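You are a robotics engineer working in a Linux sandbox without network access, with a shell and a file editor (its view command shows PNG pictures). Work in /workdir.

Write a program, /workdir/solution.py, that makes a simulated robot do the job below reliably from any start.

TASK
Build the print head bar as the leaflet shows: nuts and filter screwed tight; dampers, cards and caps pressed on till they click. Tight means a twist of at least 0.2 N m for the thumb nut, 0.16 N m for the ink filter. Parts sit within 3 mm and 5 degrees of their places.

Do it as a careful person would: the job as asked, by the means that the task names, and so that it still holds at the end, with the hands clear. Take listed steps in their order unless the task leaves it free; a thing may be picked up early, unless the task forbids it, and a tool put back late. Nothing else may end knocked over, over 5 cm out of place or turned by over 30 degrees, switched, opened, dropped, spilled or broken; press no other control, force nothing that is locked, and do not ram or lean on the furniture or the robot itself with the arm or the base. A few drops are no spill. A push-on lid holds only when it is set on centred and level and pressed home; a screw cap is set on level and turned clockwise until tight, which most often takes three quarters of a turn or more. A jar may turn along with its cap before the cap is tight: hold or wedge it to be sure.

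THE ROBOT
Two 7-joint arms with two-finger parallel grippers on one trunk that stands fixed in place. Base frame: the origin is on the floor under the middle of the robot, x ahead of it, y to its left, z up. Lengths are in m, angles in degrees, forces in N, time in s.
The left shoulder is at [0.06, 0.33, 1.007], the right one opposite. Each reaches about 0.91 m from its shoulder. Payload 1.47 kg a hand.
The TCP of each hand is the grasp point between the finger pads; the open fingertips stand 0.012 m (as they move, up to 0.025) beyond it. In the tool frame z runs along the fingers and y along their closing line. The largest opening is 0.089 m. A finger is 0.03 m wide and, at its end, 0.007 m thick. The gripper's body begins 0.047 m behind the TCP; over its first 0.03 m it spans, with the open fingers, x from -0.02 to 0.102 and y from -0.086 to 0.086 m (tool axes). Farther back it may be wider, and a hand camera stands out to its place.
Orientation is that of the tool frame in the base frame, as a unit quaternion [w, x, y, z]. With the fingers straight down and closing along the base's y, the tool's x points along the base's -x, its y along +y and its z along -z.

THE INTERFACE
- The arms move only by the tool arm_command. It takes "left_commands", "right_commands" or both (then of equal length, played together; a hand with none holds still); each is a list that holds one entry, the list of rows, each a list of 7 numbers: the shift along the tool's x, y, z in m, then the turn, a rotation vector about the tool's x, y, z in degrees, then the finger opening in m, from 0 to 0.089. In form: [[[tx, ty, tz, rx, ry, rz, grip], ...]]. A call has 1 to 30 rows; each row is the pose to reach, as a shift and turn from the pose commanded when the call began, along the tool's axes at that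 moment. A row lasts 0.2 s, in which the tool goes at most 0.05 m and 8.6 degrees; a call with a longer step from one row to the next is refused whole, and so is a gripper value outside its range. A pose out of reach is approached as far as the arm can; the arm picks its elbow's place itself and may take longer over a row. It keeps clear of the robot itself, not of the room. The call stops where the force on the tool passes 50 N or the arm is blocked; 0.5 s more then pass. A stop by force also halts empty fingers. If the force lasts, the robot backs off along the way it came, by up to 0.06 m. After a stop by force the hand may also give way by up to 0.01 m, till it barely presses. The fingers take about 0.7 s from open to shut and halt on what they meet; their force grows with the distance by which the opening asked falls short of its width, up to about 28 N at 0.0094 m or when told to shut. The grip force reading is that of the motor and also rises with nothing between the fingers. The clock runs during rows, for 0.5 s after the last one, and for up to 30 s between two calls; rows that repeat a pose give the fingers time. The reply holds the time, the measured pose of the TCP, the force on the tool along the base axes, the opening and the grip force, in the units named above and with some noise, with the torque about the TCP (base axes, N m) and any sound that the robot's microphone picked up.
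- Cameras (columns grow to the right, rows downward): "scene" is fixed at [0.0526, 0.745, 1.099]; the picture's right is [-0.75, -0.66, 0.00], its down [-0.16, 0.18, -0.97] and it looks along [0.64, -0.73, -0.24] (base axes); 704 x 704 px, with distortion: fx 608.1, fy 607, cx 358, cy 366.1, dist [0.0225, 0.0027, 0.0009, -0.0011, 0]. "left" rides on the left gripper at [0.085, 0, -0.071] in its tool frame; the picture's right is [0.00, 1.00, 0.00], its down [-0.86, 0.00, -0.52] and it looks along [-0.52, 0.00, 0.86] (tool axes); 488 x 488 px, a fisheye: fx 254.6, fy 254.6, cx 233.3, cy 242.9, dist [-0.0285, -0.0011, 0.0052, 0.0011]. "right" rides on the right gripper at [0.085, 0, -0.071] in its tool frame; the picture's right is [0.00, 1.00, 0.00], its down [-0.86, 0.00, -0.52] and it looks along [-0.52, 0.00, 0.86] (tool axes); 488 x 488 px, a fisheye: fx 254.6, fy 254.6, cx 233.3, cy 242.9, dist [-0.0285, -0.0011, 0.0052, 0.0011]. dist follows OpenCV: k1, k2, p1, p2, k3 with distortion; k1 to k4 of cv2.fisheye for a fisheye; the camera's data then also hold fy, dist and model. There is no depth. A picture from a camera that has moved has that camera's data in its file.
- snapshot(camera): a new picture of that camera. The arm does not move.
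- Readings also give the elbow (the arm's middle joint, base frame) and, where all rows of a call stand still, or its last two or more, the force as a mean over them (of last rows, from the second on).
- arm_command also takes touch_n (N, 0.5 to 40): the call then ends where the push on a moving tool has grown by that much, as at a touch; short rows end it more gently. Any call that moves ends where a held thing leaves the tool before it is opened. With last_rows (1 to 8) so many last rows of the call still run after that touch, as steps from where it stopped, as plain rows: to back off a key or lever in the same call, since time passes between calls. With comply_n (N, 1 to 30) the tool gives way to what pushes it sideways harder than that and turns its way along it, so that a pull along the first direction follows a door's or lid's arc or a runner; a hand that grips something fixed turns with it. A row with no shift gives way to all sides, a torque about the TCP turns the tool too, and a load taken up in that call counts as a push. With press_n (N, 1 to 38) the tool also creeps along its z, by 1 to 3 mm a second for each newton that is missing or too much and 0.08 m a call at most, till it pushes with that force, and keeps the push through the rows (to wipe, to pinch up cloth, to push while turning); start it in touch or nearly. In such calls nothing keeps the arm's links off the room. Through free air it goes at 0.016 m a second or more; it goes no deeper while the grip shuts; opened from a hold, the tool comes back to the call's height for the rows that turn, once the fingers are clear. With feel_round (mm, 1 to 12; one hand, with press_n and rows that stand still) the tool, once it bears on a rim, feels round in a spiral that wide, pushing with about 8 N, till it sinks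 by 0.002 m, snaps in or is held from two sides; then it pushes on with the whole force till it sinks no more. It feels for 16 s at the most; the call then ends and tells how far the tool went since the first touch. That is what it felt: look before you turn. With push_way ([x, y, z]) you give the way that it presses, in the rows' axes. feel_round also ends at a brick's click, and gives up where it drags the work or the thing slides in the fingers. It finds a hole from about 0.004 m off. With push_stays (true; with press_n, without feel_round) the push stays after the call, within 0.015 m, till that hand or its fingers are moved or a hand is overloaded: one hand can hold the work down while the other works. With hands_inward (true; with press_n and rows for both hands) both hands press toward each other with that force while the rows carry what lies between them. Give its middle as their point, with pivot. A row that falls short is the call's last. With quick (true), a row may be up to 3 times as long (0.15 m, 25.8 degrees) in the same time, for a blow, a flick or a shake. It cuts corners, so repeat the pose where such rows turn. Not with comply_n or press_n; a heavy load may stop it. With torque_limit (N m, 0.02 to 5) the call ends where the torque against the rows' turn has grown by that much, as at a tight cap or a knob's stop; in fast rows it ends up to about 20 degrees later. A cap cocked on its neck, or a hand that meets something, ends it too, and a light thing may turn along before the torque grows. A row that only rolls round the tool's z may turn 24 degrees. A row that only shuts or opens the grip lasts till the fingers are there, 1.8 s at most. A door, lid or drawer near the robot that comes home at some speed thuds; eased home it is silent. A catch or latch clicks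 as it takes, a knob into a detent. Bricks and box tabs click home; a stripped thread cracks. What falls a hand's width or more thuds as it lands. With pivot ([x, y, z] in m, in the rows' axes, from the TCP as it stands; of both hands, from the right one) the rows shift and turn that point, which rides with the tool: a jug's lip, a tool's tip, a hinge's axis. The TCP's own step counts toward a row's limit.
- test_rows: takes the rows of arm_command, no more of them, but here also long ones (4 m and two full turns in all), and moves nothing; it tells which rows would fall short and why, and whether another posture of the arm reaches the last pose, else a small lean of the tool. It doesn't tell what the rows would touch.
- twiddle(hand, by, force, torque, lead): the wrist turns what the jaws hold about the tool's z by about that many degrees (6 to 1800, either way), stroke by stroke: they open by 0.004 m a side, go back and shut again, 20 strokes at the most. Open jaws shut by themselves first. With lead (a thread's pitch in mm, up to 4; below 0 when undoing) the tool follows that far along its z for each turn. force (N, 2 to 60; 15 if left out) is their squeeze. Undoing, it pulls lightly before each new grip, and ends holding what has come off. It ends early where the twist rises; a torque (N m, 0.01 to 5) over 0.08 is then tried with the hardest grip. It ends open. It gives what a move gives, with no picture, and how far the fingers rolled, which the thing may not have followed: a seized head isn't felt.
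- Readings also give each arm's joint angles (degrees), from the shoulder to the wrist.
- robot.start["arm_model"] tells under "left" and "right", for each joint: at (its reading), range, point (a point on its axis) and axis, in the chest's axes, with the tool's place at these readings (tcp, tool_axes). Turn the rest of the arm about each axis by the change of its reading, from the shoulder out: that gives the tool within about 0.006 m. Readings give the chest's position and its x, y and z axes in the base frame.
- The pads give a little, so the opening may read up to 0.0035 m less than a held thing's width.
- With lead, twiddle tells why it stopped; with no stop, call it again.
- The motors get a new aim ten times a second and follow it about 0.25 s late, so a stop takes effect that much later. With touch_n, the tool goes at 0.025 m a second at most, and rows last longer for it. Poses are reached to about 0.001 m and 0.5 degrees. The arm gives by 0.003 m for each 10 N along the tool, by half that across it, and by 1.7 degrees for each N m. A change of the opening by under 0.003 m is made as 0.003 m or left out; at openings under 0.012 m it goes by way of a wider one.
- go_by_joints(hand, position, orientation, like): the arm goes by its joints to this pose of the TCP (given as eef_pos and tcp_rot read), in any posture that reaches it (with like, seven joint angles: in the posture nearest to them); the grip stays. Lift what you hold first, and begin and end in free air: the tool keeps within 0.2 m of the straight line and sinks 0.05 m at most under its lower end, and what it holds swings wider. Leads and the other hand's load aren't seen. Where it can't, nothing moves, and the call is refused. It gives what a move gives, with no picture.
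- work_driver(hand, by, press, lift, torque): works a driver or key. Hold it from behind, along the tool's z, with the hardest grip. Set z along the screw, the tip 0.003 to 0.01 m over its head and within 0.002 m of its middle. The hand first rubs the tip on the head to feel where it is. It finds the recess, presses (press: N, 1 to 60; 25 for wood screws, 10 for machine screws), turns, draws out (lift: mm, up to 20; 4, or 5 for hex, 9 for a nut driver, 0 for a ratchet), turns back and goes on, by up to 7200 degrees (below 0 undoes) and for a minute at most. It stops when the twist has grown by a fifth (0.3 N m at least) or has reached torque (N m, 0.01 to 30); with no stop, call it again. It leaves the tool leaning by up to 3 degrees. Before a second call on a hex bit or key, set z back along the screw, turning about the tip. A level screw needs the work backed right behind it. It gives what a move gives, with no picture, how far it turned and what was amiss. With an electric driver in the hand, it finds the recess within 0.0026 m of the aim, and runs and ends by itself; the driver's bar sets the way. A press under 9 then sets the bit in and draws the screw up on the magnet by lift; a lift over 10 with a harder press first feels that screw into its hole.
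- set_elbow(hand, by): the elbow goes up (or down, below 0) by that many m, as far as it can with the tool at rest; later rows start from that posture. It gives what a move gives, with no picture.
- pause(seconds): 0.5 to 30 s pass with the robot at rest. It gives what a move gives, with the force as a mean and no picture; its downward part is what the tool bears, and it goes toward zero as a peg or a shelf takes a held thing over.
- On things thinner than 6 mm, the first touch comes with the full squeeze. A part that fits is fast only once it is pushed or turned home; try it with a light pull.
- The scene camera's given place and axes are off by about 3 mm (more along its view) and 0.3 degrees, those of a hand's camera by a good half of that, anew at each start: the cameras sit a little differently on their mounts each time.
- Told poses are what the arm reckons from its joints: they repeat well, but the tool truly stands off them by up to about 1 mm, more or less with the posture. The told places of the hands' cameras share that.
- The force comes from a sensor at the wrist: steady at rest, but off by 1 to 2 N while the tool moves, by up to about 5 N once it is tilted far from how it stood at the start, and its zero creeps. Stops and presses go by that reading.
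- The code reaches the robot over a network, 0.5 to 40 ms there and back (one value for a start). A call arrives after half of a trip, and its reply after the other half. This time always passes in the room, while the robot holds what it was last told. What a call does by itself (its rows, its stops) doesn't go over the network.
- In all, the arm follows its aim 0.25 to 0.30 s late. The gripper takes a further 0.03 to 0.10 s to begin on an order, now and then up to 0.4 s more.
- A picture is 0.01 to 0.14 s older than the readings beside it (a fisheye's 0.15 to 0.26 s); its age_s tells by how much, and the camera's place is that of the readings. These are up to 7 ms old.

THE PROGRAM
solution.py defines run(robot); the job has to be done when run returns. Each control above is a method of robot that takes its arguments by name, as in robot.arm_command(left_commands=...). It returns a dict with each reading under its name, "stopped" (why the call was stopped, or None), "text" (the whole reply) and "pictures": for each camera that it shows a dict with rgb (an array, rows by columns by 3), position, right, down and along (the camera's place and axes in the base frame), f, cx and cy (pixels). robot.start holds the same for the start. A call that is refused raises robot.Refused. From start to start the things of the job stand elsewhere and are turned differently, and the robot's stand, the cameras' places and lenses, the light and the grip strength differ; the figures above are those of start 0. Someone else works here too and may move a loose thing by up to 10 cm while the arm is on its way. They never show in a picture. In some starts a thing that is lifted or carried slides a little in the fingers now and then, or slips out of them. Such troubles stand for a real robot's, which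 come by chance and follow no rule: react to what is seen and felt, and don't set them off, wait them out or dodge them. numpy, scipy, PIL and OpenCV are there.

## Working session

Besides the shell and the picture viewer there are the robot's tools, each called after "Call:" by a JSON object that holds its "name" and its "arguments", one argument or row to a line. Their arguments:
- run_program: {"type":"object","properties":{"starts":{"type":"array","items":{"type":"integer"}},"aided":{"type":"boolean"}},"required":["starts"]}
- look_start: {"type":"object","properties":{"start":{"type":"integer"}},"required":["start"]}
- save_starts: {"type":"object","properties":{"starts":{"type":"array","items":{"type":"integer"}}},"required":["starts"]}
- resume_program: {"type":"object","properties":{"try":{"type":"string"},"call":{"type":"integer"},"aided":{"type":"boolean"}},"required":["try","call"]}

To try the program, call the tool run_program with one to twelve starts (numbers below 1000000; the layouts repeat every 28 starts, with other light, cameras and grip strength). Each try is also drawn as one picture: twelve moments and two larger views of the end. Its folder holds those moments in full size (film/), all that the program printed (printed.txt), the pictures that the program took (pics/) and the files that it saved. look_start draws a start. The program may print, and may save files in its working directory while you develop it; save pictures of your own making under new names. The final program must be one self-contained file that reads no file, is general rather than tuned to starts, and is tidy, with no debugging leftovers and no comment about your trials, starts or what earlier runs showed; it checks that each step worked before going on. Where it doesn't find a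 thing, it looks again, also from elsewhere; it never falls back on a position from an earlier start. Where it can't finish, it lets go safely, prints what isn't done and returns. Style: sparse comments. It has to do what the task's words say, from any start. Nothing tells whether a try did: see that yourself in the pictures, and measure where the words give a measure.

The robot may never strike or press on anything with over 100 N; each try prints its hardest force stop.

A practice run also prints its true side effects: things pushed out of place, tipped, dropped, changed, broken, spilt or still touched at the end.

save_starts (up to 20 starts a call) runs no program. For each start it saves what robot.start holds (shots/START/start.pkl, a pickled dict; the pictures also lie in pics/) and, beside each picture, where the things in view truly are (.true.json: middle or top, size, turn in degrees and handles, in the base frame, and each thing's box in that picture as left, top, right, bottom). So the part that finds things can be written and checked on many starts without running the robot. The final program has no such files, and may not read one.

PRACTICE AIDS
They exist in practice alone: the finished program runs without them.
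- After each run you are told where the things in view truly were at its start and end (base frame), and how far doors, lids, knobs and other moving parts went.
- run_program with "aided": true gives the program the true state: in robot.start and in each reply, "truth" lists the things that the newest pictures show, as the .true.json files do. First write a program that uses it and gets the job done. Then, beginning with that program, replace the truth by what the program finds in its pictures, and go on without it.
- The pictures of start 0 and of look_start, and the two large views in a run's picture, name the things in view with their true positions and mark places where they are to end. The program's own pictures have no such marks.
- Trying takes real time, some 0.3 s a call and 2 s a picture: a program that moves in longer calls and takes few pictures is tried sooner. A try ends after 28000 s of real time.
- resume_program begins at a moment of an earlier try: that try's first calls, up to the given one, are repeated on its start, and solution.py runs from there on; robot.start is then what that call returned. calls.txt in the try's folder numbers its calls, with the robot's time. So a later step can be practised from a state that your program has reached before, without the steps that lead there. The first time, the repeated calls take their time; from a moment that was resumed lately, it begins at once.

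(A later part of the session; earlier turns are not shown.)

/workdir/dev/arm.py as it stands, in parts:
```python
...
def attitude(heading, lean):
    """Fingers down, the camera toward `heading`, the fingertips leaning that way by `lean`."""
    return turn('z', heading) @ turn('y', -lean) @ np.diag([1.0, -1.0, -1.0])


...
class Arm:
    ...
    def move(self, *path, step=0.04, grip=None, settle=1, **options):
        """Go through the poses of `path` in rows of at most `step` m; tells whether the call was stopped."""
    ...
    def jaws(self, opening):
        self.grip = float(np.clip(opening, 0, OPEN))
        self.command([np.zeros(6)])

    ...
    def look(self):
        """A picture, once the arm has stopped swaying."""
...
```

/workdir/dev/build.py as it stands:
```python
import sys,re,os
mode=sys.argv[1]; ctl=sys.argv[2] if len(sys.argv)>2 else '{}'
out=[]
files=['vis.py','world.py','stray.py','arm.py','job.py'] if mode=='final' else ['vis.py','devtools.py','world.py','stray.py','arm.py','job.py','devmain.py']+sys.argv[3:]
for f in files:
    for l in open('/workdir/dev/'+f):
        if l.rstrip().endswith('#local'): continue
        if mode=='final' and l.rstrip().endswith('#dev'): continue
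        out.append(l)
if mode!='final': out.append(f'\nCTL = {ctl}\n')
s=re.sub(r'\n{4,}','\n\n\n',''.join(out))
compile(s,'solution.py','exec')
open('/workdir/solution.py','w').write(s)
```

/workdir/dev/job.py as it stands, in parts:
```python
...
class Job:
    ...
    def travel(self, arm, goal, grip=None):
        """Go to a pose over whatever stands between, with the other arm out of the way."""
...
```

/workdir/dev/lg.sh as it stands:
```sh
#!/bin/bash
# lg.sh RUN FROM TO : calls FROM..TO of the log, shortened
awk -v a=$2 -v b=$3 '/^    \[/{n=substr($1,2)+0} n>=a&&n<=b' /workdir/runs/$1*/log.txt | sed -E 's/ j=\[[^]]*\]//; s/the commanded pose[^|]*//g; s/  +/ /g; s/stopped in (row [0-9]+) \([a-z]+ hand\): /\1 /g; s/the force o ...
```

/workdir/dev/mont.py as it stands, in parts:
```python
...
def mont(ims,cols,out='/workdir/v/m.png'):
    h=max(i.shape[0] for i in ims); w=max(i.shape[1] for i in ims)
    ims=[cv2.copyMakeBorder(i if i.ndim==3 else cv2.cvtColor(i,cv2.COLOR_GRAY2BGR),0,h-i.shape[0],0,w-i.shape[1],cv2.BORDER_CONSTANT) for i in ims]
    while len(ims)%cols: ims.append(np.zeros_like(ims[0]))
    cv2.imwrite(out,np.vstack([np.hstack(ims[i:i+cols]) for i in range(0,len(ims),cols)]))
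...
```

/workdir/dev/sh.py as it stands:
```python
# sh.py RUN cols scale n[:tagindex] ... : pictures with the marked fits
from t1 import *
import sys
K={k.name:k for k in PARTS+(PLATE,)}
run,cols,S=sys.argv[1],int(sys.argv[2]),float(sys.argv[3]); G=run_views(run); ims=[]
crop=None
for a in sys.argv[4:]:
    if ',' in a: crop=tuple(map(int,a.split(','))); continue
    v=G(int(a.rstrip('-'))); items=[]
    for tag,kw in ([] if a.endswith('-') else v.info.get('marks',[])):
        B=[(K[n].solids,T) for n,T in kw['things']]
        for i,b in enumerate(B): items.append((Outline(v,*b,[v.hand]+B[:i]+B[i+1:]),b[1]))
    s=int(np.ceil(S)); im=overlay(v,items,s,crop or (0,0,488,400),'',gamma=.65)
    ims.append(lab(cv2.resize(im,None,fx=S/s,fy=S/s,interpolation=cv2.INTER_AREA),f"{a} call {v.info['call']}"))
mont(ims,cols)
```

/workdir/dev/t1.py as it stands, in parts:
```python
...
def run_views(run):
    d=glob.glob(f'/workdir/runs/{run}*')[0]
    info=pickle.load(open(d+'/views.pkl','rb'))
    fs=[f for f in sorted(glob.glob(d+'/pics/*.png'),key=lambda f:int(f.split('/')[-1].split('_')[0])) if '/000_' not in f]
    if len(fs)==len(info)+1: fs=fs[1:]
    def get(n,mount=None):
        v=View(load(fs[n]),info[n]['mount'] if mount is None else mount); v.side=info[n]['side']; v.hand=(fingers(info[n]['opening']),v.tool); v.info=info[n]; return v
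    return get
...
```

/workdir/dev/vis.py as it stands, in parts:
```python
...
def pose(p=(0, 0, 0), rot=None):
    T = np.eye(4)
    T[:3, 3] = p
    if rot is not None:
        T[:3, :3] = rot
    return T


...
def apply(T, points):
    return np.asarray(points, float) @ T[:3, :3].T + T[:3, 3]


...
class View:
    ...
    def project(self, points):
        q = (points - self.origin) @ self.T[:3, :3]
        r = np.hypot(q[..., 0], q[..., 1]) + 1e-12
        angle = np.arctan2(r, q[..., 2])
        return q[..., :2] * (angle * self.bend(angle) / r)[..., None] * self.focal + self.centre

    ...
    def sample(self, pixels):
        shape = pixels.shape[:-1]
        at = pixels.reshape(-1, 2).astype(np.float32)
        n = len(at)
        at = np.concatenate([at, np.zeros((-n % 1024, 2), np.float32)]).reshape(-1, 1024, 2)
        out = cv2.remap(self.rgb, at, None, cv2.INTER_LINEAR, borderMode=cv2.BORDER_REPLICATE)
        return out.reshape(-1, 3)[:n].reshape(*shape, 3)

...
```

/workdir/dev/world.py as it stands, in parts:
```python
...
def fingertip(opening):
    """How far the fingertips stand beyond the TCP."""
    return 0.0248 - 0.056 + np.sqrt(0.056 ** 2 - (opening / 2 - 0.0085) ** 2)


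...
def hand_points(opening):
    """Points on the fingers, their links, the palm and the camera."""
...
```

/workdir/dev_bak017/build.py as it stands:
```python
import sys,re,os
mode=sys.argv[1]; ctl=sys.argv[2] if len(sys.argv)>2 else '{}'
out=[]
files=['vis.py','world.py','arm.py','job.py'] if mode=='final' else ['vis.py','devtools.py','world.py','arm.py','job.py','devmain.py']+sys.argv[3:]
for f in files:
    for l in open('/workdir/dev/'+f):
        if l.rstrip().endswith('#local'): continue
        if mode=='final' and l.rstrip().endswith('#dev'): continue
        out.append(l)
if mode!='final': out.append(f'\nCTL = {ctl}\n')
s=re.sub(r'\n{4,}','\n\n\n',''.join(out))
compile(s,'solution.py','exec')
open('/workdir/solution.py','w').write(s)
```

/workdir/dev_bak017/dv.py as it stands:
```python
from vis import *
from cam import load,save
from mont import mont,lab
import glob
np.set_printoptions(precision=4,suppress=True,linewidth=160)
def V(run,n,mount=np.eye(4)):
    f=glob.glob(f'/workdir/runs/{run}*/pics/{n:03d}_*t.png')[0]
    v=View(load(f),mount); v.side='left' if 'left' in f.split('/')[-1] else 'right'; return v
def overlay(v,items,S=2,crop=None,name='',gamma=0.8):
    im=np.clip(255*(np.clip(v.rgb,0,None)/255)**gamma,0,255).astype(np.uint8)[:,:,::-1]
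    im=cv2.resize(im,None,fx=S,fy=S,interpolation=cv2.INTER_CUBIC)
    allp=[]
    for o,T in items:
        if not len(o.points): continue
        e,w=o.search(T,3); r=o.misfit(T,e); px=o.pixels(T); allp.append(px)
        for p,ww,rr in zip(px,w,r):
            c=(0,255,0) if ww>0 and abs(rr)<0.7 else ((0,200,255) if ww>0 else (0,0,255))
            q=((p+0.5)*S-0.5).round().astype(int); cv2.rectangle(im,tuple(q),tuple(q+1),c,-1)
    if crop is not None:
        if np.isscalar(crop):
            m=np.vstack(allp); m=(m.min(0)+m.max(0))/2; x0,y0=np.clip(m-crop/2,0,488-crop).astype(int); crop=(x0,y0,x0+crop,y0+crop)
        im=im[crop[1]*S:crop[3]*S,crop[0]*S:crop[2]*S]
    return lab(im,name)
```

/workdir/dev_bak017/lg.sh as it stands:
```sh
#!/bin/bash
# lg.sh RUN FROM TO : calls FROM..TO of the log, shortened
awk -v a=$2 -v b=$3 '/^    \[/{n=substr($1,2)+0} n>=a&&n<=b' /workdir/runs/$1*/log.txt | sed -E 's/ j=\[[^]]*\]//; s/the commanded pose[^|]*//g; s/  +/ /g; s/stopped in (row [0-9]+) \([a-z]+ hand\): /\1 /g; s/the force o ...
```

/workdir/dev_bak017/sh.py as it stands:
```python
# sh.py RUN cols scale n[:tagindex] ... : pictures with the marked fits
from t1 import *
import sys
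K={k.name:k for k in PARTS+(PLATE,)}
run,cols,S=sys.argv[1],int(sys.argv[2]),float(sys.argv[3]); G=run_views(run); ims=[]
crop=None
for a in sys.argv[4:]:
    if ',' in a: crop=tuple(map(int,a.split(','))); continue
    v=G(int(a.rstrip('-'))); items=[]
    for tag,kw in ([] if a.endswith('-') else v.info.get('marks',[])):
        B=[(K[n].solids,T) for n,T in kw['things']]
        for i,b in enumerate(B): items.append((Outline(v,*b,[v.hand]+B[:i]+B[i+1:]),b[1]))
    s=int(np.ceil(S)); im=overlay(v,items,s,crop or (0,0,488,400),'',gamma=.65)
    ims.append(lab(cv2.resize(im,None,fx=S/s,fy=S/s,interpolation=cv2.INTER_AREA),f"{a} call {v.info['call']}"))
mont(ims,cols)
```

```bash
cd /workdir/dev; python3 sm.py 025_start21 | cut -c1-330 | grep -v "^ 6 nut"; python3 sm.py 025_start23 | cut -c1-330; python3 sm.py 025_start25 | cut -c1-330
```

```text
# 025_start21
 4 brid c123 P0.1/5/0 {DROP f=0.5 at [627 -36 835]} <bridge slipped out fingers c137>
 4 brid c137 {S24 [590 -18 749] [-0.9 0.1 -0.1] q0.95} {S27 [590 -18 749] [-0.9 0.1 -0.0] q1.00} {pinch 1.6 w0.034 T tilt 2.1 80} <jaws missed bridge c161>
 4 brid c161 {S30 [588 53 744] [-0.9 0.1 0.3] q0.89} {S33 [588 51 748] [-0.9 0.1 -0.0] q0.99} {pinch 2.15 w0.034 T tilt 14.7 80} <bridge slipped out fingers c191>
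 4 brid c191 {S36 [555 -23 748] [0.8 -0.4 -0.0] q0.99} {S39 [556 -23 748] [0.8 -0.4 -0.0] q0.97} {pinch 0.99 w0.034 T tilt 3.2 63} {refused it found no way there; nothing moved} {refused it found no way there; nothing moved} <left hand missed bridge c234>
 4 brid c234 {S44 [539 2 748] [1 -0 -0] q1.00} {pinch 1.9 w0.034 T tilt 0.2 90} <jaws missed bridge c255>
 4 brid c255 {S47 [547 6 748] [0.9 -0.1 0.0] q1.00} {pinch 2.0 w0.034 T tilt 1.5 84} {refused it found no way there; nothing moved} {refused it found no way there; nothing moved}
 5 nut c320 P0.0/0/0 {DROP f=0.6 at [630 168 836]} <nut slipped out fingers c332>
 5 nut c332 {S57 [632 171 783] [0.0 -0.1 -0.9] q0.63} {pinch 0.46 w0.013 T tilt 11.2 -66} <jaws missed nut c347>
 5 nut c347 {S60 [634 170 785] [-0.0 -0.1 -0.9] q0.66} {pinch 0.4 w0.013 T tilt 7.9 67} <jaws missed nut c362>
 5 nut c362 {S63 [632 166 786] [0.0 0.0 -0.9] q0.69} {pinch 0.34 w0.013 T tilt 6.0 58} <jaws missed nut c377>
 5 nut c377 {wound [89.8, -4.8, -70.1, 141.4, -38.5, 20.4, 53.0]} {S66 [632 171 785] [0.0 -0.1 -0.9] q0.67} {pinch 0.48 w0.013 T tilt 10.4 -78} <jaws missed nut c394>
 5 nut c394 {S69 [636 167 784] [-0.1 -0 -0.9] q0.62} {pinch 0.16 w0.013 T tilt 8.1 9} <jaws missed nut c409>
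 5 nut c409 {S72 [632 170 785] [0.0 -0.1 -0.9] q0.66} {pinch 0.45 w0.013 T tilt 8.4 -59} <jaws missed nut c424>
 7 damp c535 {S96 [653 84 770] [-0.0 -0.9 -0.3] q0.00} P1.4/15/-9 {DROP f=0.1 at [635 184 812]} <damper slipped out fingers c556>
 7 damp c556 {wound [108.9, 10.7, -86.0, 140.1, 0.9, 16.5, 24.2]} {S100 [658 150 748] [-0.2 0.9 -0.0] q0.94} {pinch 14.55 w0.027 F tilt 0.0 30}
 7 damp c578 {S103 [548 -11 750] [0.1 0.9 -0.1] q1.00} {pinch 1.76 w0.016 T tilt 9.6 80} <jaws missed damper c594>
 7 damp c594 {wound [93.3, 9.1, -50.9, 131.1, -22.3, 26.7, 62.1]} {S106 [546 -10 751] [0.2 0.9 -0.1] q1.00} {pinch 1.93 w0.016 T tilt 9.9 77} <jaws missed damper c612>
 7 damp c612 {S109 [532 -6 748] [0.2 0.9 -0.0] q0.99} {pinch 1.45 w0.016 T tilt 12.2 76} <damper slipped out fingers c634>
 7 damp c634 {S112 [384 -34 776] [0.9 0.2 0.3] q0.06} {S115 [403 42 752] [0.9 -0.1 -0.0] q0.07} {S118 [559 -222 748] [-0.9 -0.4 0.0] q0.97} {S121 [559 -224 747] [-0.9 -0.3 0.0] q0.97} {pinch 9.7 w0.013 F tilt 11.1 23}
 7 damp c683 {S124 [563 2 748] [-1 -0.0 -0.0] q0.98} {pinch 1.32 w0.016 T tilt 4.5 1}
 8 damp c722 P1.0/5/-9 {DROP f=0.6 at [650 62 836]} <damper slipped out fingers c735>
 8 damp c735 {S131 [627 131 770] [-0.0 -0.8 -0.5] q0.00} {S134 [853 87 797] [0.4 -0.8 -0.1] q0.15} {S137 [407 38 749] [0.9 0.1 0.0] q0.05} {S140 [856 -9 801] [0.6 -0.6 -0.4] q0.22} {S143 [411 -28 748] [0.8 -0.5 0.0] q0.05} {S146 [849 208 756] [0.9 -0.2 0.3] q0.18} {S149 [422 180 782] [-0.0 1 0.0] q0.02} {wound [120.9, -36.3, -10
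# 025_start23
 4 brid c120 P0.2/10/0 {DROP f=0.3 at [585 10 835]} <bridge slipped out fingers c132>
 4 brid c132 {S24 [582 5 747] [-0.9 -0.1 -0.0] q0.93} {S27 [582 4 747] [-0.9 -0.1 -0.0] q1.00} {pinch 2.41 w0.034 T tilt 2.1 -84}
 5 nut c201 P0.0/0/0 {DROP f=0.4 at [612 196 811]} <nut slipped out fingers c214>
 5 nut c214 {S37 [612 190 783] [0.0 0.2 -0.9] q0.66} {pinch 0.69 w0.013 T tilt 15.7 74} <jaws missed nut c229>
 5 nut c229 {S40 [626 263 770] [0.0 0.0 -1] q0.92} {wound [121.7, 21.1, -106.9, 148.3, 43.6, 18.0, -21.2]} {S43 [626 265 770] [0.0 0.0 -1] q0.86} {pinch 0.04 w0.013 T tilt 2.0 0}
 7 damp c352 P1.59/15/-9 {DROP f=0.5 at [689 71 836]} <damper slipped out fingers c365>
 7 damp c365 {S57 [690 80 790] [0.0 0.8 0.4] q0.76} {S60 [690 80 790] [0.0 0.9 0.4] q0.83} {pinch 6.5 w0.016 F tilt 21.9 83}
 7 damp c394 {S63 [548 2 747] [0.9 0.1 0.0] q1.00} {pinch 5.33 w0.016 F tilt 4.2 10}
 7 damp c415 {wound [90.5, 8.6, -47.9, 131.3, -24.6, 26.5, 65.1]} {S66 [538 1 747] [1 -0.0 0.0] q1.00} {pinch 5.55 w0.016 F tilt 7.4 -1}
 7 damp c438 {S69 [538 3 747] [1 0 -0.0] q1.00} {pinch 1.13 w0.016 T tilt 14.6 0}
 8 damp c507 P1.0/5/-9 {DROP f=0.4 at [691 170 835]} <damper slipped out fingers c520>
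 8 damp c520 {S79 [623 120 771] [0.7 0.3 -0.6] q0.00} P1.3/5/-9 2.1 snap16N l=0.9
# 025_start25
 0 head c36 P2.2/40/6 <head slipped out fingers c48>
 0 head c48 {S13 [708 244 748] [0.5 -0.2 0.8] q0.60} {direct 2.1 30 0.009} {insp [-1.2 -0.5 1.4] [-0.7 2.2 0.6] 0.69} 1.8 l=1.7
 4 brid c146 P0.1/5/0 {DROP f=0.3 at [601 55 836]} <bridge slipped out fingers c158>
 4 brid c158 {S30 [572 57 746] [-1 0.0 0] q1.00} {S33 [571 57 747] [-1 0.0 0.0] q0.98} {pinch 1.31 w0.034 T tilt 30.3 -92}
 5 nut c227 P0.0/0/0 <jaws missed nut c237>
 5 nut c237 P0.0/0/0 {DROP f=0.4 at [615 261 812]} <nut slipped out fingers c253>
 5 nut c253 {S45 [523 241 768] [-0.0 -0 -1] q0.97} {S48 [521 241 769] [-0.0 0 -1] q0.89} {wound [117.5, -26.0, -101.0, 122.4, -31.0, 56.6, -36.4]} {S51 [534 171 750] [0.3 0.9 0.0] q0.93} {S54 [534 171 751] [0.3 0.9 0.0] q0.95} {pinch 4.07 w0.013 T tilt 4.0 70}
 5 nut c320 {pinch 0.02 w0.013 T tilt 0.7 4} <nut slipped out fingers c331>
 5 nut c331 {S60 [491 175 750] [0.3 0.9 0.0] q0.91} {S63 [492 174 751] [0.3 0.9 0.0] q0.97} {pinch 3.47 w0.013 T tilt 25.8 -111} <jaws missed nut c356>
 5 nut c356 {S66 [498 181 750] [0.1 0.9 0.0] q0.96} {pinch 4.66 w0.013 T tilt 4.7 80}
 7 damp c454 P3.49/15/-9 {DROP f=0.5 at [682 64 835]} <damper slipped out fingers c469>
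 7 damp c469 {S79 [833 42 797] [0.0 0.8 -0.5] q0.17} {S82 [850 34 761] [0.8 -0.3 0.4] q0.19} {S85 [855 -111 790] [0.3 -0.9 -0.1] q0.26} {S88 [891 -174 754] [0.5 0.8 0.0] q0.37} {S91 [672 107 788] [0.9 -0.3 -0.0] q0.64} {S94 [678 107 776] [0.8 -0.4 0.3] q0.41} {S97 [414 -30 751] [0.8 -0.4 0.1] q0.06} {S100 [831 140 804] [-0.2 -0.
 8 damp c659 P1.0/5/-9 {DROP f=0.4 at [660 231 814]} <damper slipped out fingers c672>
 8 damp c672 {S134 [658 233 739] [0.0 -0.0 1] q0.64} {S137 [822 146 810] [-0.1 -0.9 0.3] q0.21} {S140 [849 31 760] [0.9 -0.0 0.4] q0.28} {S143 [859 21 749] [0.6 -0.1 0.7] q0.25} {S146 [422 184 759] [-0.2 0.9 0.2] q0.04} {wound [131.7, 33.6, -93.9, 142.4, 42.8, 25.5, 5.9]} {S149 [676 109 781] [0.8 -0.5 0.3] q0.74} {S152 [674 107 
 8 damp c744 {S155 [670 104 783] [0.9 -0.2 0.0] q0.47} {pinch 14.54 w0.026 F tilt 0.0 75} <damper is stuck c760>
 8 damp c760 {S158 [668 104 791] [0.9 -0.2 -0.1] q0.48} {pinch 4.87 w0.016 T tilt 7.0 -12} <fingers met something beside damper c774>
 8 damp c774 {S161 [641 89 763] [-0.0 0.1 0.9] q0.14} {S164 [842 45 772] [0.9 -0.0 0.3] q0.17} {S167 [668 105 785] [0.9 -0.2 0.1] q0.69} {S170 [672 105 778] [0.8 -0.2 0.3] q0.38} {S173 [819 132 808] [0.9 0.2 -0.2] q0.17} {S176 [845 -91 802] [0.2 -0.9 0.0] q0.25} {S179 [423 186 761] [-0.3 0.8 0.4] q0.03} {wound [124.0, -29.6, -10
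```

```bash
cd /workdir/dev; for r in "155 161" "186 191" "228 234" "250 255"; do sh lg.sh 025_start21 $r 175 | grep -v -E "picture|STATE|====|study"; echo; done; grep -h "! pinch" ../runs/025_start21/log.txt | head -5
```

```text
! pinch 1.6 0.03 second True [564.5 -58.4 776.5] yaw -99.9 tilt 2.1 80
 [156] t=268.2 r p=[564.5 -57.3 834.3] F=[0.4 0.2 0.2] M=[-0.04, 0.06, -0.02] w=41.6 g=0.1 
 [157] t=271.0 r p=[563.9 -58.1 788.5] F=[0.3 0. 0.2] M=[-0.01, 0.05, -0.02] w=41.6 g=0.1 
 [158] t=272.7 r p=[565.1 -58.5 776.4] F=[0.3 0.1 0.3] M=[-0.01, 0.03, -0.01] w=41.6 g=0.1 
tool off [0.03 0.59 0.12] [ 0.2 0. -0.2]
 [159] t=273.9 r p=[564.7 -58.5 776.8] F=[0.5 0.5 0.5] M=[0.03, 0.04, -0.05] w=8.0 g=27.7 
 [160] t=275.0 r p=[564.6 -58.5 776.8] F=[0.4 0.1 0.4] M=[-0.02, 0.06, 0.0] w=41.6 g=0.1 
 [161] t=276.9 r p=[562.7 -58.6 816.5] F=[ 0.5 -0.1 0.1] M=[0.01, 0.06, -0.01] w=41.6 g=0.0 
SETBACK the jaws missed the clamp bridge

 [186] t=322.3 l p=[563.3 12.5 800.4] F=[-0.2 0.5 -1.6] M=[-0.05, -0.06, -0.04] w=34.0 g=28.1 
 [187] t=324.5 l p=[563.1 12.8 949.8] F=[-0.3 0.9 -2.1] M=[-0.14, -0.03, -0.03] w=34.0 g=27.5 
 [188] t=326.6 l p=[565.9 22.7 920. ] F=[0.6 2.6 0.1] M=[-0.31, 0.05, -0.06] w=0.0 g=22.7 stopped (left hand): the held thing left the tool; 
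 [189] t=328.9 l p=[579.4 400. 959.7] F=[-0.3 1.1 -0.1] M=[-0.16, -0.04, -0.05] w=0.0 g=22.8 
 [190] t=330.0 r p=[ 578.2 -398.9 962. ] F=[ 0.6 -0.1 0. ] M=[0.01, 0.06, -0.02] w=88.8 g=0.0 
 [191] t=331.7 r p=[ 577.9 -398.9 961.9] F=[ 0.4 -0.1 0.2] M=[0.01, 0.06, -0.02] w=88.8 g=0.0 
SETBACK the clamp bridge slipped out of the fingers

 [229] t=395.1 l p=[553. 2.4 966.5] F=[2. 1. 0.4] M=[-0.01, 0.15, -0.15] w=30.8 g=0.2 row 18 TOUCH; 
 [230] t=395.9 l p=[552.7 2.6 966.6] F=[1.6 0.7 0.6] M=[0.02, 0.15, -0.16] w=30.8 g=0.6 
 [231] t=398.8 l p=[560.3 125.4 997.2] F=[1.3 0.2 0.3] M=[0.03, 0.12, -0.13] w=30.8 g=0.1 
 [232] t=400.3 l p=[579.6 399.8 959.9] F=[-0.1 1.2 0.4] M=[-0.18, 0.01, -0.04] w=30.8 g=0.1 
 [233] t=401.4 r p=[591.9 -42.8 947.5] F=[ 0.2 -0.1 -1.5] M=[-0.01, -0.06, -0.06] w=34.0 g=28.1 
 [234] t=403.7 r p=[591.6 -41.2 949.7] F=[ 0.6 0.3 -1.3] M=[-0.07, 0.03, -0.01] w=34.0 g=28.3 
SETBACK the left hand missed the clamp bridge

 [250] t=439.8 r p=[556.6 35.3 833.8] F=[ 0.2 0. -0.2] M=[0.01, 0.03, -0.01] w=42.1 g=0.1 
 [251] t=442.6 r p=[555.8 35.7 788.4] F=[ 0.3 0. -0.3] M=[0.02, 0.05, -0.01] w=42.1 g=0.1 
 [252] t=444.1 r p=[555.7 35.2 777.8] F=[ 0.3 -0.1 -0.2] M=[0.01, 0.05, -0.01] w=42.1 g=0.2 
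tool off [ 0.05 -0.09 0.42] [-0.1 0. 0.1]
 [253] t=445.2 r p=[556.1 35. 779.9] F=[ 0.2 -1. 3.6] M=[0.02, -0.01, -0.02] w=0.0 g=22.1 
 [254] t=446.8 r p=[555.8 35.4 779.6] F=[ 0. -0.1 -0.4] M=[0.03, -0.01, -0.01] w=42.1 g=0.0 
 [255] t=448.7 r p=[556. 35. 817.9] F=[ 0.5 0.1 -0.1] M=[-0.01, 0.06, -0.02] w=42.1 g=0.1 
SETBACK the jaws missed the clamp bridge

! pinch 1.6 0.034 second True [564.5 -58.4 776.5] yaw -99.9 tilt 2.1 80
! pinch 2.15 0.034 second True [563.   12.6 780.2] yaw -100.1 tilt 14.7 80
! pinch 0.99 0.034 second True [551.4 -70.9 771.2] yaw -117.0 tilt 3.2 63
! pinch 1.9 0.034 second True [555.8  35.2 778.2] yaw -90.1 tilt 0.2 90
! pinch 2.0 0.034 second True [559.8 -28.8 776.4] yaw -95.9 tilt 1.5 84
```

```bash
cd /workdir/dev; cat > hv.py <<'E'
# hv.py RUN n:m ... : picture n with the other hand's points (pose and opening as in picture m)
from t1 import *
import sys
G=run_views(sys.argv[1]); ims=[]
for a in sys.argv[2:]:
    n,m=map(int,a.split(':')); v,o=G(n),G(m)
    im=np.ascontiguousarray((255*(np.clip(v.rgb/255,0,1))**0.6).astype(np.uint8)); S=3
    im=cv2.resize(im,None,fx=S,fy=S,interpolation=cv2.INTER_CUBIC)
    P=apply(o.tool,hand_points(o.info['opening'])); px=v.project(P)
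    for p in px: cv2.circle(im,tuple(((p+.5)*S).astype(int)),2,(255,0,0),-1)
    c=(v.project(apply(o.tool,[0,0,-0.02]))*S).astype(int); c=np.clip(c,380,488*S-380)
    ims.append(lab(im[c[1]-380:c[1]+380,c[0]-380:c[0]+380].copy(),f"{a} w={o.info['opening']*1000:.0f}"))
mont(ims,2)
E
grep -B8 "! inspect" ../runs/025_start22/log.txt | grep picture | head -4; grep -E "picture" ../runs/025_start21/log.txt | sed -n 42,46p; python3 hv.py 025_start21 43:42 42:43
```

```text
    [95] picture 21
    [97] picture 22
    [142] picture 29
    [144] picture 30
    [209] picture 41
    [226] picture 42
    [228] picture 43
    [243] picture 44
    [246] picture 45
```

View /workdir/v/m.png

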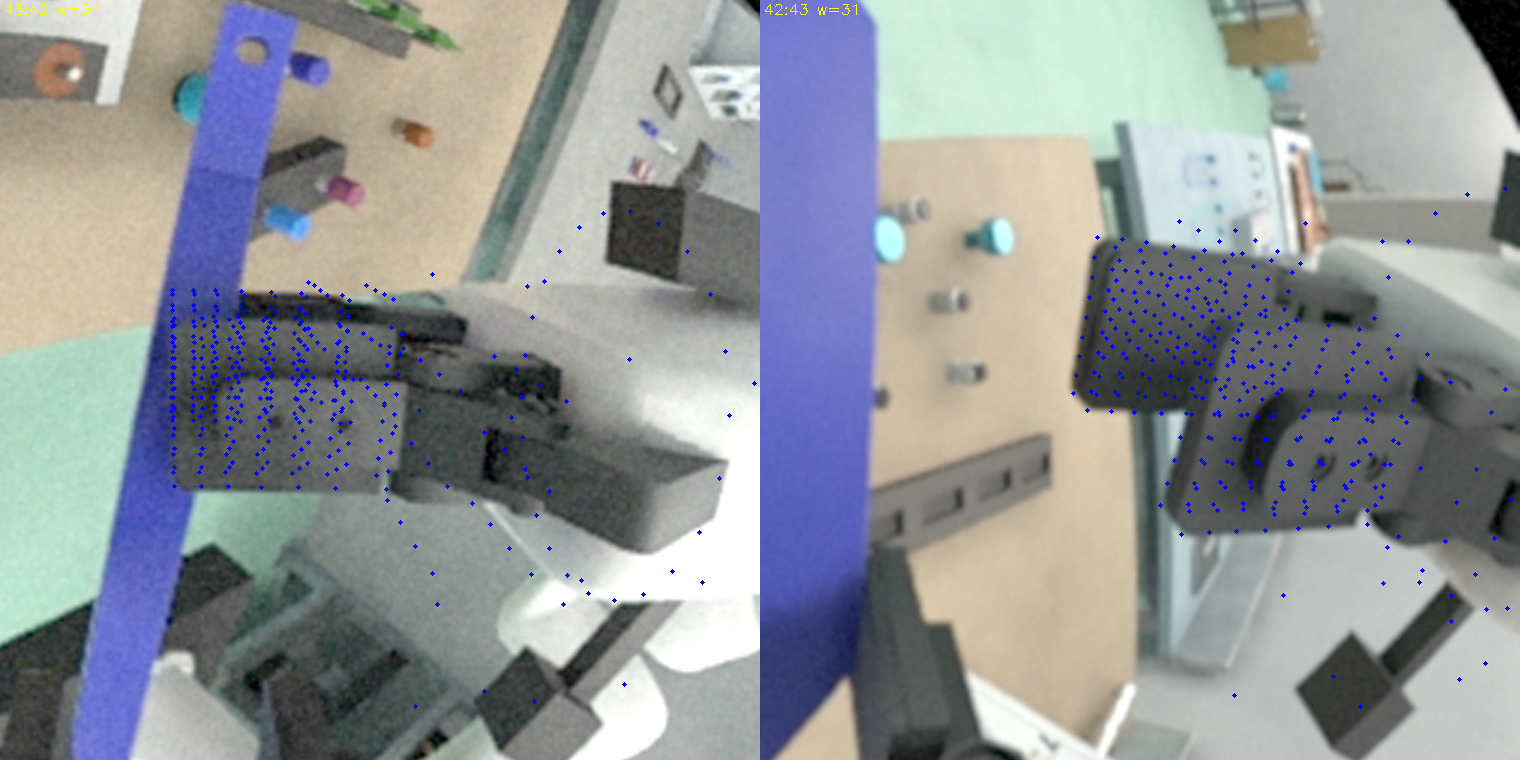

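```bash
cd /workdir/dev; cat > hk1.py <<'E'
def profile(job, st):
    L, R = job.arms
    job.travel(L, pose((0.55, 0.04, 0.86), attitude(90, 0)))
    R.move(pose((0.55, -0.25, 0.93), attitude(90, 45)), pose((0.55, -0.13, 0.86), attitude(90, 55)), step=0.03, grip=0.089)
    for w in (0.015, 0.034, 0.056, 0.085):
        L.jaws(w); L.look(); R.look()
    raise _Stop
E
python3 build.py dev "dict(resume=('019_start16',61),hook='profile')" hk1.py
```

```text
(no output)
```

Call:
{"name": "resume_program", "arguments": {
  "try": "019_start16",
  "call": 61
}}

```text
start 16: the program ran to its end; ended at 140 s after 24 calls; force stops 0; side effects: none; picture: runs/026_start16/film.png
truly, at the start (base frame, m): print head middle [0.774, 0.379, 0.768], turned -87.0 degrees; print head middle [0.778, 0.313, 0.768], turned -87.0 degrees; print head middle [0.782, 0.247, 0.768], turned -87.0 degrees; print head middle [0.786, 0.181, 0.768], turned -87.0 degrees; clamp bridge middle [0.562, 0.098, 0.757], turned -76.0 degrees; ink heater middle [0.581, -0.312, 0.768], turned -91.0 degrees; level sensor middle [0.58, -0.368, 0.766], turned -91.0 degrees; ink damper middle [0.534, 0.316, 0.752], turned -125.0 degrees; ink damper middle [0.536, 0.257, 0.752], turned -96.0 degrees; ink damper middle [0.639, 0.319, 0.752], turned -92.0 degrees; ink damper middle [0.663, 0.164, 0.752], turned -112.0 degrees; thumb nut middle [0.578, 0.374, 0.755], turned -96.0 degrees; thumb nut middle [0.583, 0.287, 0.755], turned -63.0 degrees; driver card middle [0.737, -0.245, 0.77], turned -97.0 degrees; driver card middle [0.731, -0.293, 0.77], turned -97.0 degrees; driver card middle [0.726, -0.34, 0.77], turned -97.0 degrees
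truly, at the end (base frame, m): print head middle [0.774, 0.379, 0.768], turned -87.0 degrees; print head middle [0.778, 0.313, 0.768], turned -87.0 degrees; print head middle [0.708, 0.066, 0.776], turned -90.0 degrees; print head middle [0.708, -0.022, 0.776], turned -90.0 degrees; clamp bridge middle [0.562, 0.098, 0.757], turned -76.0 degrees; ink damper middle [0.534, 0.316, 0.752], turned -125.0 degrees; ink damper middle [0.536, 0.257, 0.752], turned -96.0 degrees; ink damper middle [0.639, 0.319, 0.752], turned -92.0 degrees; ink damper middle [0.663, 0.164, 0.752], turned -112.0 degrees; thumb nut middle [0.578, 0.374, 0.755], turned -96.0 degrees; thumb nut middle [0.583, 0.287, 0.755], turned -63.0 degrees; driver card middle [0.737, -0.245, 0.77], turned -97.0 degrees; driver card middle [0.731, -0.293, 0.77], turned -97.0 degrees; driver card middle [0.72, -0.388, 0.77], turned -97.0 degrees; ink filter middle [0.544, -0.103, 0.761], turned -72.0 degrees; red port cap middle [0.623, -0.177, 0.754], turned -61.0 degrees
unfilled [2, 3, 4, 5, 6, 7, 8, 9, 10, 11, 12, 13, 14, 15, 16, 17, 18, 19]
```

```bash
cd /workdir/dev; cat > hp.py <<'E'
from t1 import *
import sys
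G=run_views(sys.argv[1]); ims=[]
for k in range(4):
    o,v=G(2*k),G(2*k+1); w=o.info['opening']; tip=fingertip(w); S=3.6
    ys,hs=np.meshgrid(np.arange(-0.01,0.095,0.001/S),np.arange(0.14,-0.005,-0.001/S))
    P=apply(o.tool,np.stack([np.full(ys.shape,float(sys.argv[2])/1000),ys,tip-hs],-1))
    im=(255*np.clip(v.sample(v.project(P))/255,0,1)**0.55).astype(np.uint8)[...,::-1].copy()
    for y in range(0,95,10): cv2.line(im,(int((y+10)*S),0),(int((y+10)*S),1000),(0,160,0),1); cv2.putText(im,str(y),(int((y+10)*S)+2,im.shape[0]-4),0,.4,(0,0,255),1)
    for h in range(0,140,10): cv2.line(im,(0,int((140-h)*S)),(1000,int((140-h)*S)),(0,160,0),1); cv2.putText(im,str(h),(0,int((140-h)*S)-2),0,.4,(0,0,255),1)
    for p in hand_points(w): cv2.circle(im,(int((p[1]*1000+10)*S),int((140-(tip-p[2])*1000)*S)),2,(255,0,0),-1)
    ims.append(lab(im,f'      w={w*1000:.0f}'))
cv2.imwrite('/workdir/v/m.png',np.hstack(ims))
E
python3 hp.py 026 -8
```

```text
(no output)
```

View /workdir/v/m.png

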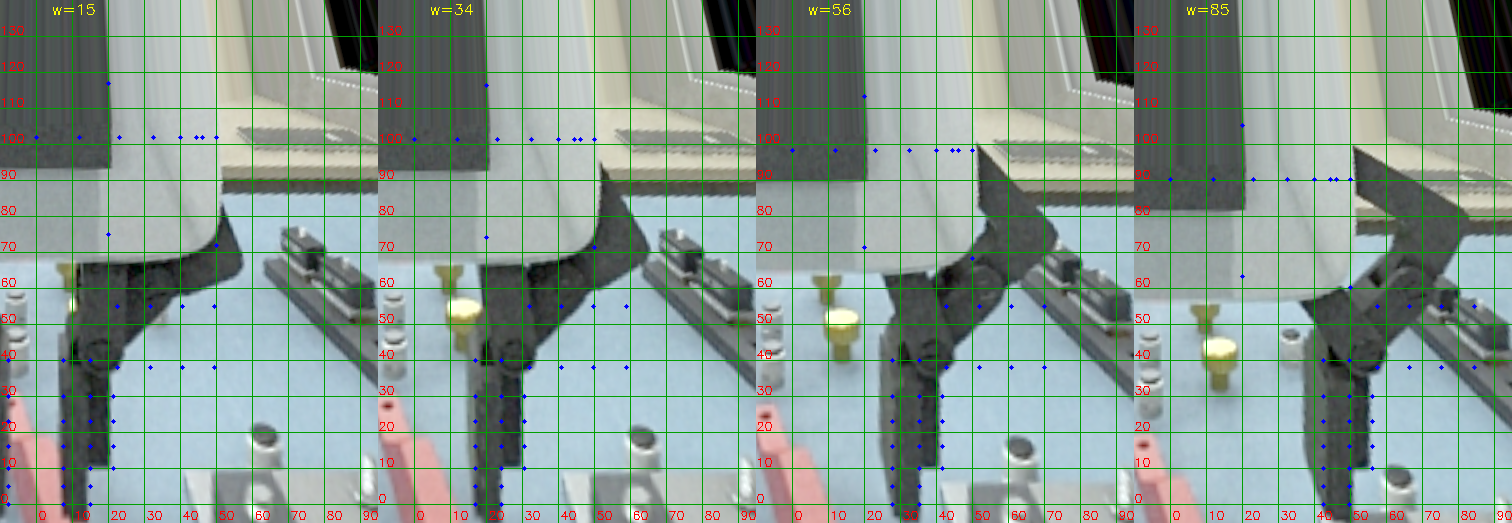

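```bash
cd /workdir/dev; for r in "587 594" "627 634"; do sh lg.sh 025_start21 $r 150 | grep -v -E "picture|STATE|====|study|tool off"; echo; done; python3 sh.py 025_start21 3 1.05 57 58 59 103 104 105
```

```text
 [587] t=1010.6 l p=[551. 1.7 885.7] F=[-0.9 0.3 -0.7] M=[-0.05, -0.13, -0.01] w=88.8 g=0.0 
! pinch 1.76 0.01 second True [547.9 -24.1 774.1] yaw -99.5 tilt 9.6 80
 [589] t=1018.7 l p=[551.3 -24.9 836.5] F=[-1.2 0.7 -1.2] M=[-0.08, -0.17, -0.03] w=23.7 g=0.0 
 [590] t=1021.2 l p=[549.2 -24.9 793.2] F=[-0.9 0.3 -0.7] M=[-0.03, -0.13, -0.03] w=23.7 g=0.0 
 [591] t=1023.3 l p=[548.2 -23.8 773.6] F=[-1. 0.4 -1. ] M=[-0.04, -0.13, -0.02] w=23.7 g=0.1 
 [592] t=1024.5 l p=[549.7 -25.3 777.4] F=[-0.3 -0.2 3.7] M=[-0.01, -0.16, -0.05] w=0.0 g=22.0 
 [593] t=1025.8 l p=[549.7 -25.2 777.5] F=[-1.2 0.4 -0.8] M=[-0.04, -0.17, -0.04] w=23.9 g=0.0 
 [594] t=1027.5 l p=[551.7 -24.1 813.9] F=[-1.2 0.5 -1.3] M=[-0.04, -0.17, -0.04] w=23.9 g=0.1 
SETBACK the jaws missed the ink damper

 [627] t=1084.8 l p=[529. -20.8 792.4] F=[-0.7 0.3 -1. ] M=[-0.01, -0.11, -0.04] w=11.5 g=27.8 
 [628] t=1087.2 l p=[528.7 -21.5 949.4] F=[-1. 0.3 -0.9] M=[-0.03, -0.16, -0.06] w=11.5 g=27.7 
 [629] t=1089.2 l p=[528.9 -21.5 950. ] F=[-0.8 0. -0.8] M=[-0.02, -0.15, -0.02] w=11.5 g=27.8 
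 [630] t=1091.3 r p=[ 547.4 -129.3 933.9] F=[ 0.7 -0.7 0.2] M=[0.06, 0.04, 0.0] w=43.7 g=0.0 
 [631] t=1093.6 l p=[534.1 15.7 856.7] F=[ 1.1 3.5 -1.3] M=[-0.36, 0.04, -0.14] w=0.0 g=22.6 stopped (left hand): the held thing left the tool; | stop
 [632] t=1095.1 l p=[579.6 400.3 959.7] F=[-0.5 0.7 -0.6] M=[-0.1, -0.09, -0.04] w=0.0 g=23.0 
 [633] t=1096.2 r p=[ 547.2 -129.7 950.1] F=[ 0.5 -0.2 0. ] M=[0.03, 0.03, -0.05] w=43.7 g=0.1 
 [634] t=1098.2 r p=[ 547.6 -129.7 949.7] F=[ 0.8 -0.3 -0.1] M=[0.05, 0.1, -0.02] w=43.7 g=0.2 
SETBACK the ink damper slipped out of the fingers
```

View /workdir/v/m.png

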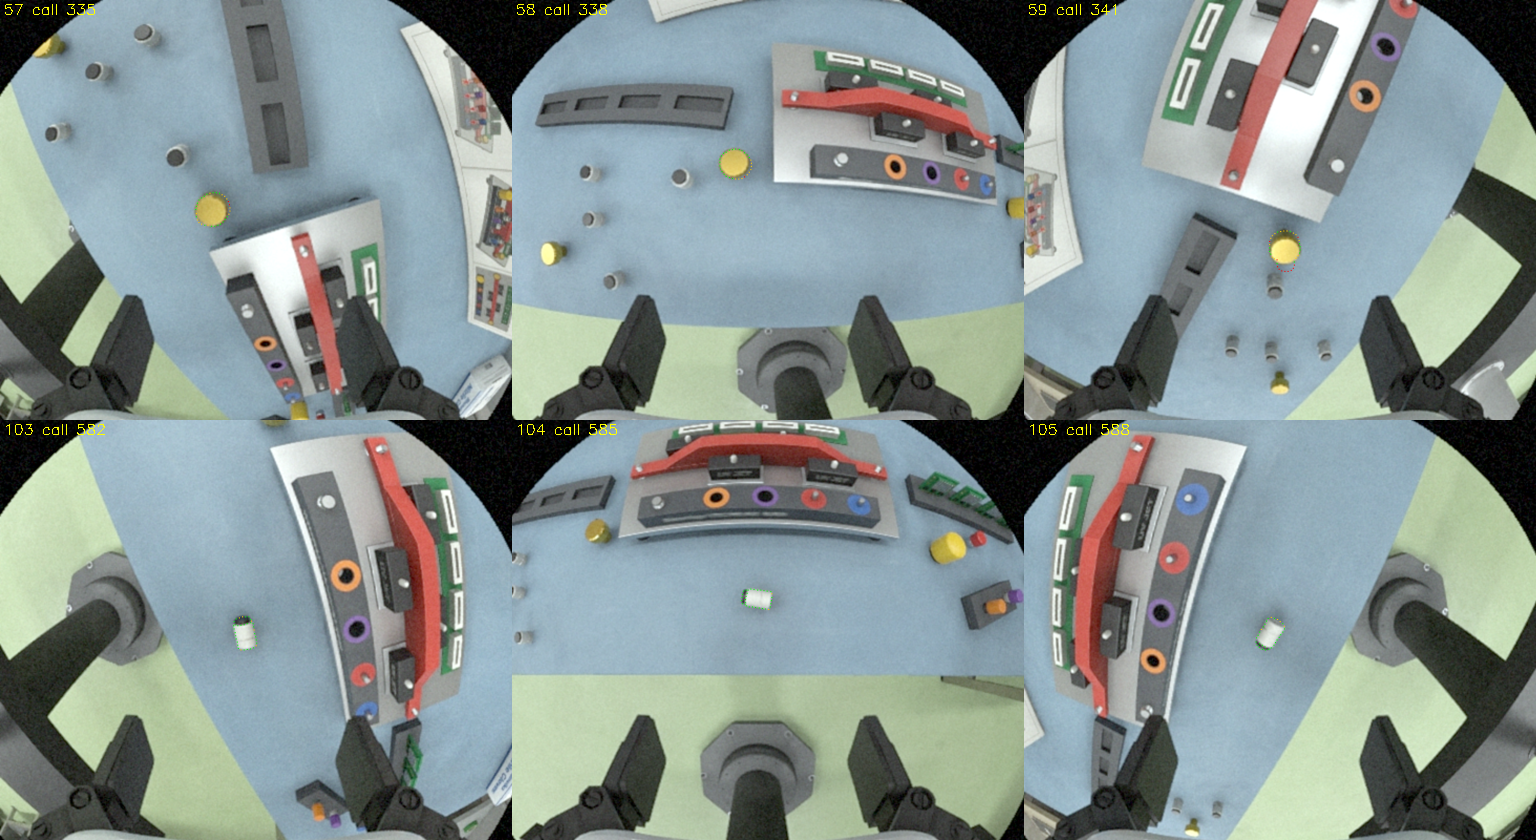

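```bash
cd /workdir/dev; sh lg.sh 025_start20 104 163 140 | grep -v -E "picture|STATE|====|tool off" | sed -E 's/ M=\[[^]]*\]//' | awk 'NR<14 || /thud|!|SETB|TOUCH|stopped/'; python3 sh.py 025_start20 3 1.05 20 21 22 24- 27 30-
```

```text
! study ink heater at 0.62,-0.01 pics 20: [579. -22. 744.] [0.16 0.98 0.1 ] q0.75 [0.85 0.78]
! pinch 13.7 0.04 second False [583.3 -0.9 765.4] yaw -180.0 tilt 0.0 0
 [105] t=193.0 r p=[584.4 -0.7 844.8] F=[-0.2 -0.4 0.3] w=52.9 g=0.1 
 [106] t=196.1 r p=[582.5 -1.3 786.5] F=[-0.2 -0.1 0.2] w=52.9 g=0.1 
 [107] t=198.5 r p=[584.1 -1. 765.5] F=[-0.3 0.2 0.5] w=52.9 g=0.1 
 [108] t=200.0 r p=[584.1 -1. 765.7] F=[-0.3 0.2 0.5] w=44.6 g=27.9 
 [109] t=201.8 r p=[583.3 -1. 785.7] F=[-0.6 -0.4 -0.3] w=44.6 g=27.4 
 [110] t=203.1 r p=[583. -0.8 846.9] F=[-0.5 -0.2 0. ] w=44.6 g=28.3 
 [111] t=204.9 r p=[525.9 88.9 847.9] F=[-0.3 -0.4 -0.1] w=44.6 g=27.7 
 [112] t=208.4 r p=[527.3 89.3 785.5] F=[-0.2 -0.1 0.6] w=44.6 g=28.1 row 15 TOUCH; 
 [113] t=209.8 r p=[527.3 89. 806.1] F=[-0.2 -0.1 0.1] w=44.6 g=27.6 
SETBACK the right hand met something on its way down
 [114] t=210.8 r p=[527.8 89.3 835.7] F=[-0.3 -0.5 0.4] w=44.6 g=28.2 
 [117] t=216.1 r p=[525.4 89.4 784.2] F=[ 0.2 -0.1 0.7] w=44.6 g=28.2 row 3 TOUCH; 
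! study ink heater at 0.52,0.09 pics 23: [437. 56. 750.] [-0.79 -0.61 -0.06] q0.01 [0.02 0.34]
! study ink heater at 0.56,0.09 pics 26: [522. 56. 745.] [0.01 1. 0.07] q0.85 [0.98 0.76]
! pinch 8.19 0.01 second False [520.5 108.3 773.6] yaw -91.0 tilt 6.5 89
 [148] t=282.1 l p=[553.6 89.6 781.1] F=[ 1. 0. -0.2] w=14.4 g=27.7 row 7 TOUCH; 
! study ink heater at 0.52,0.09 pics 29: [439. 50. 763.] [-0.89 -0.45 -0.13] q0.02 [0.03 0.34]
SETBACK the ink heater is not where it was
```

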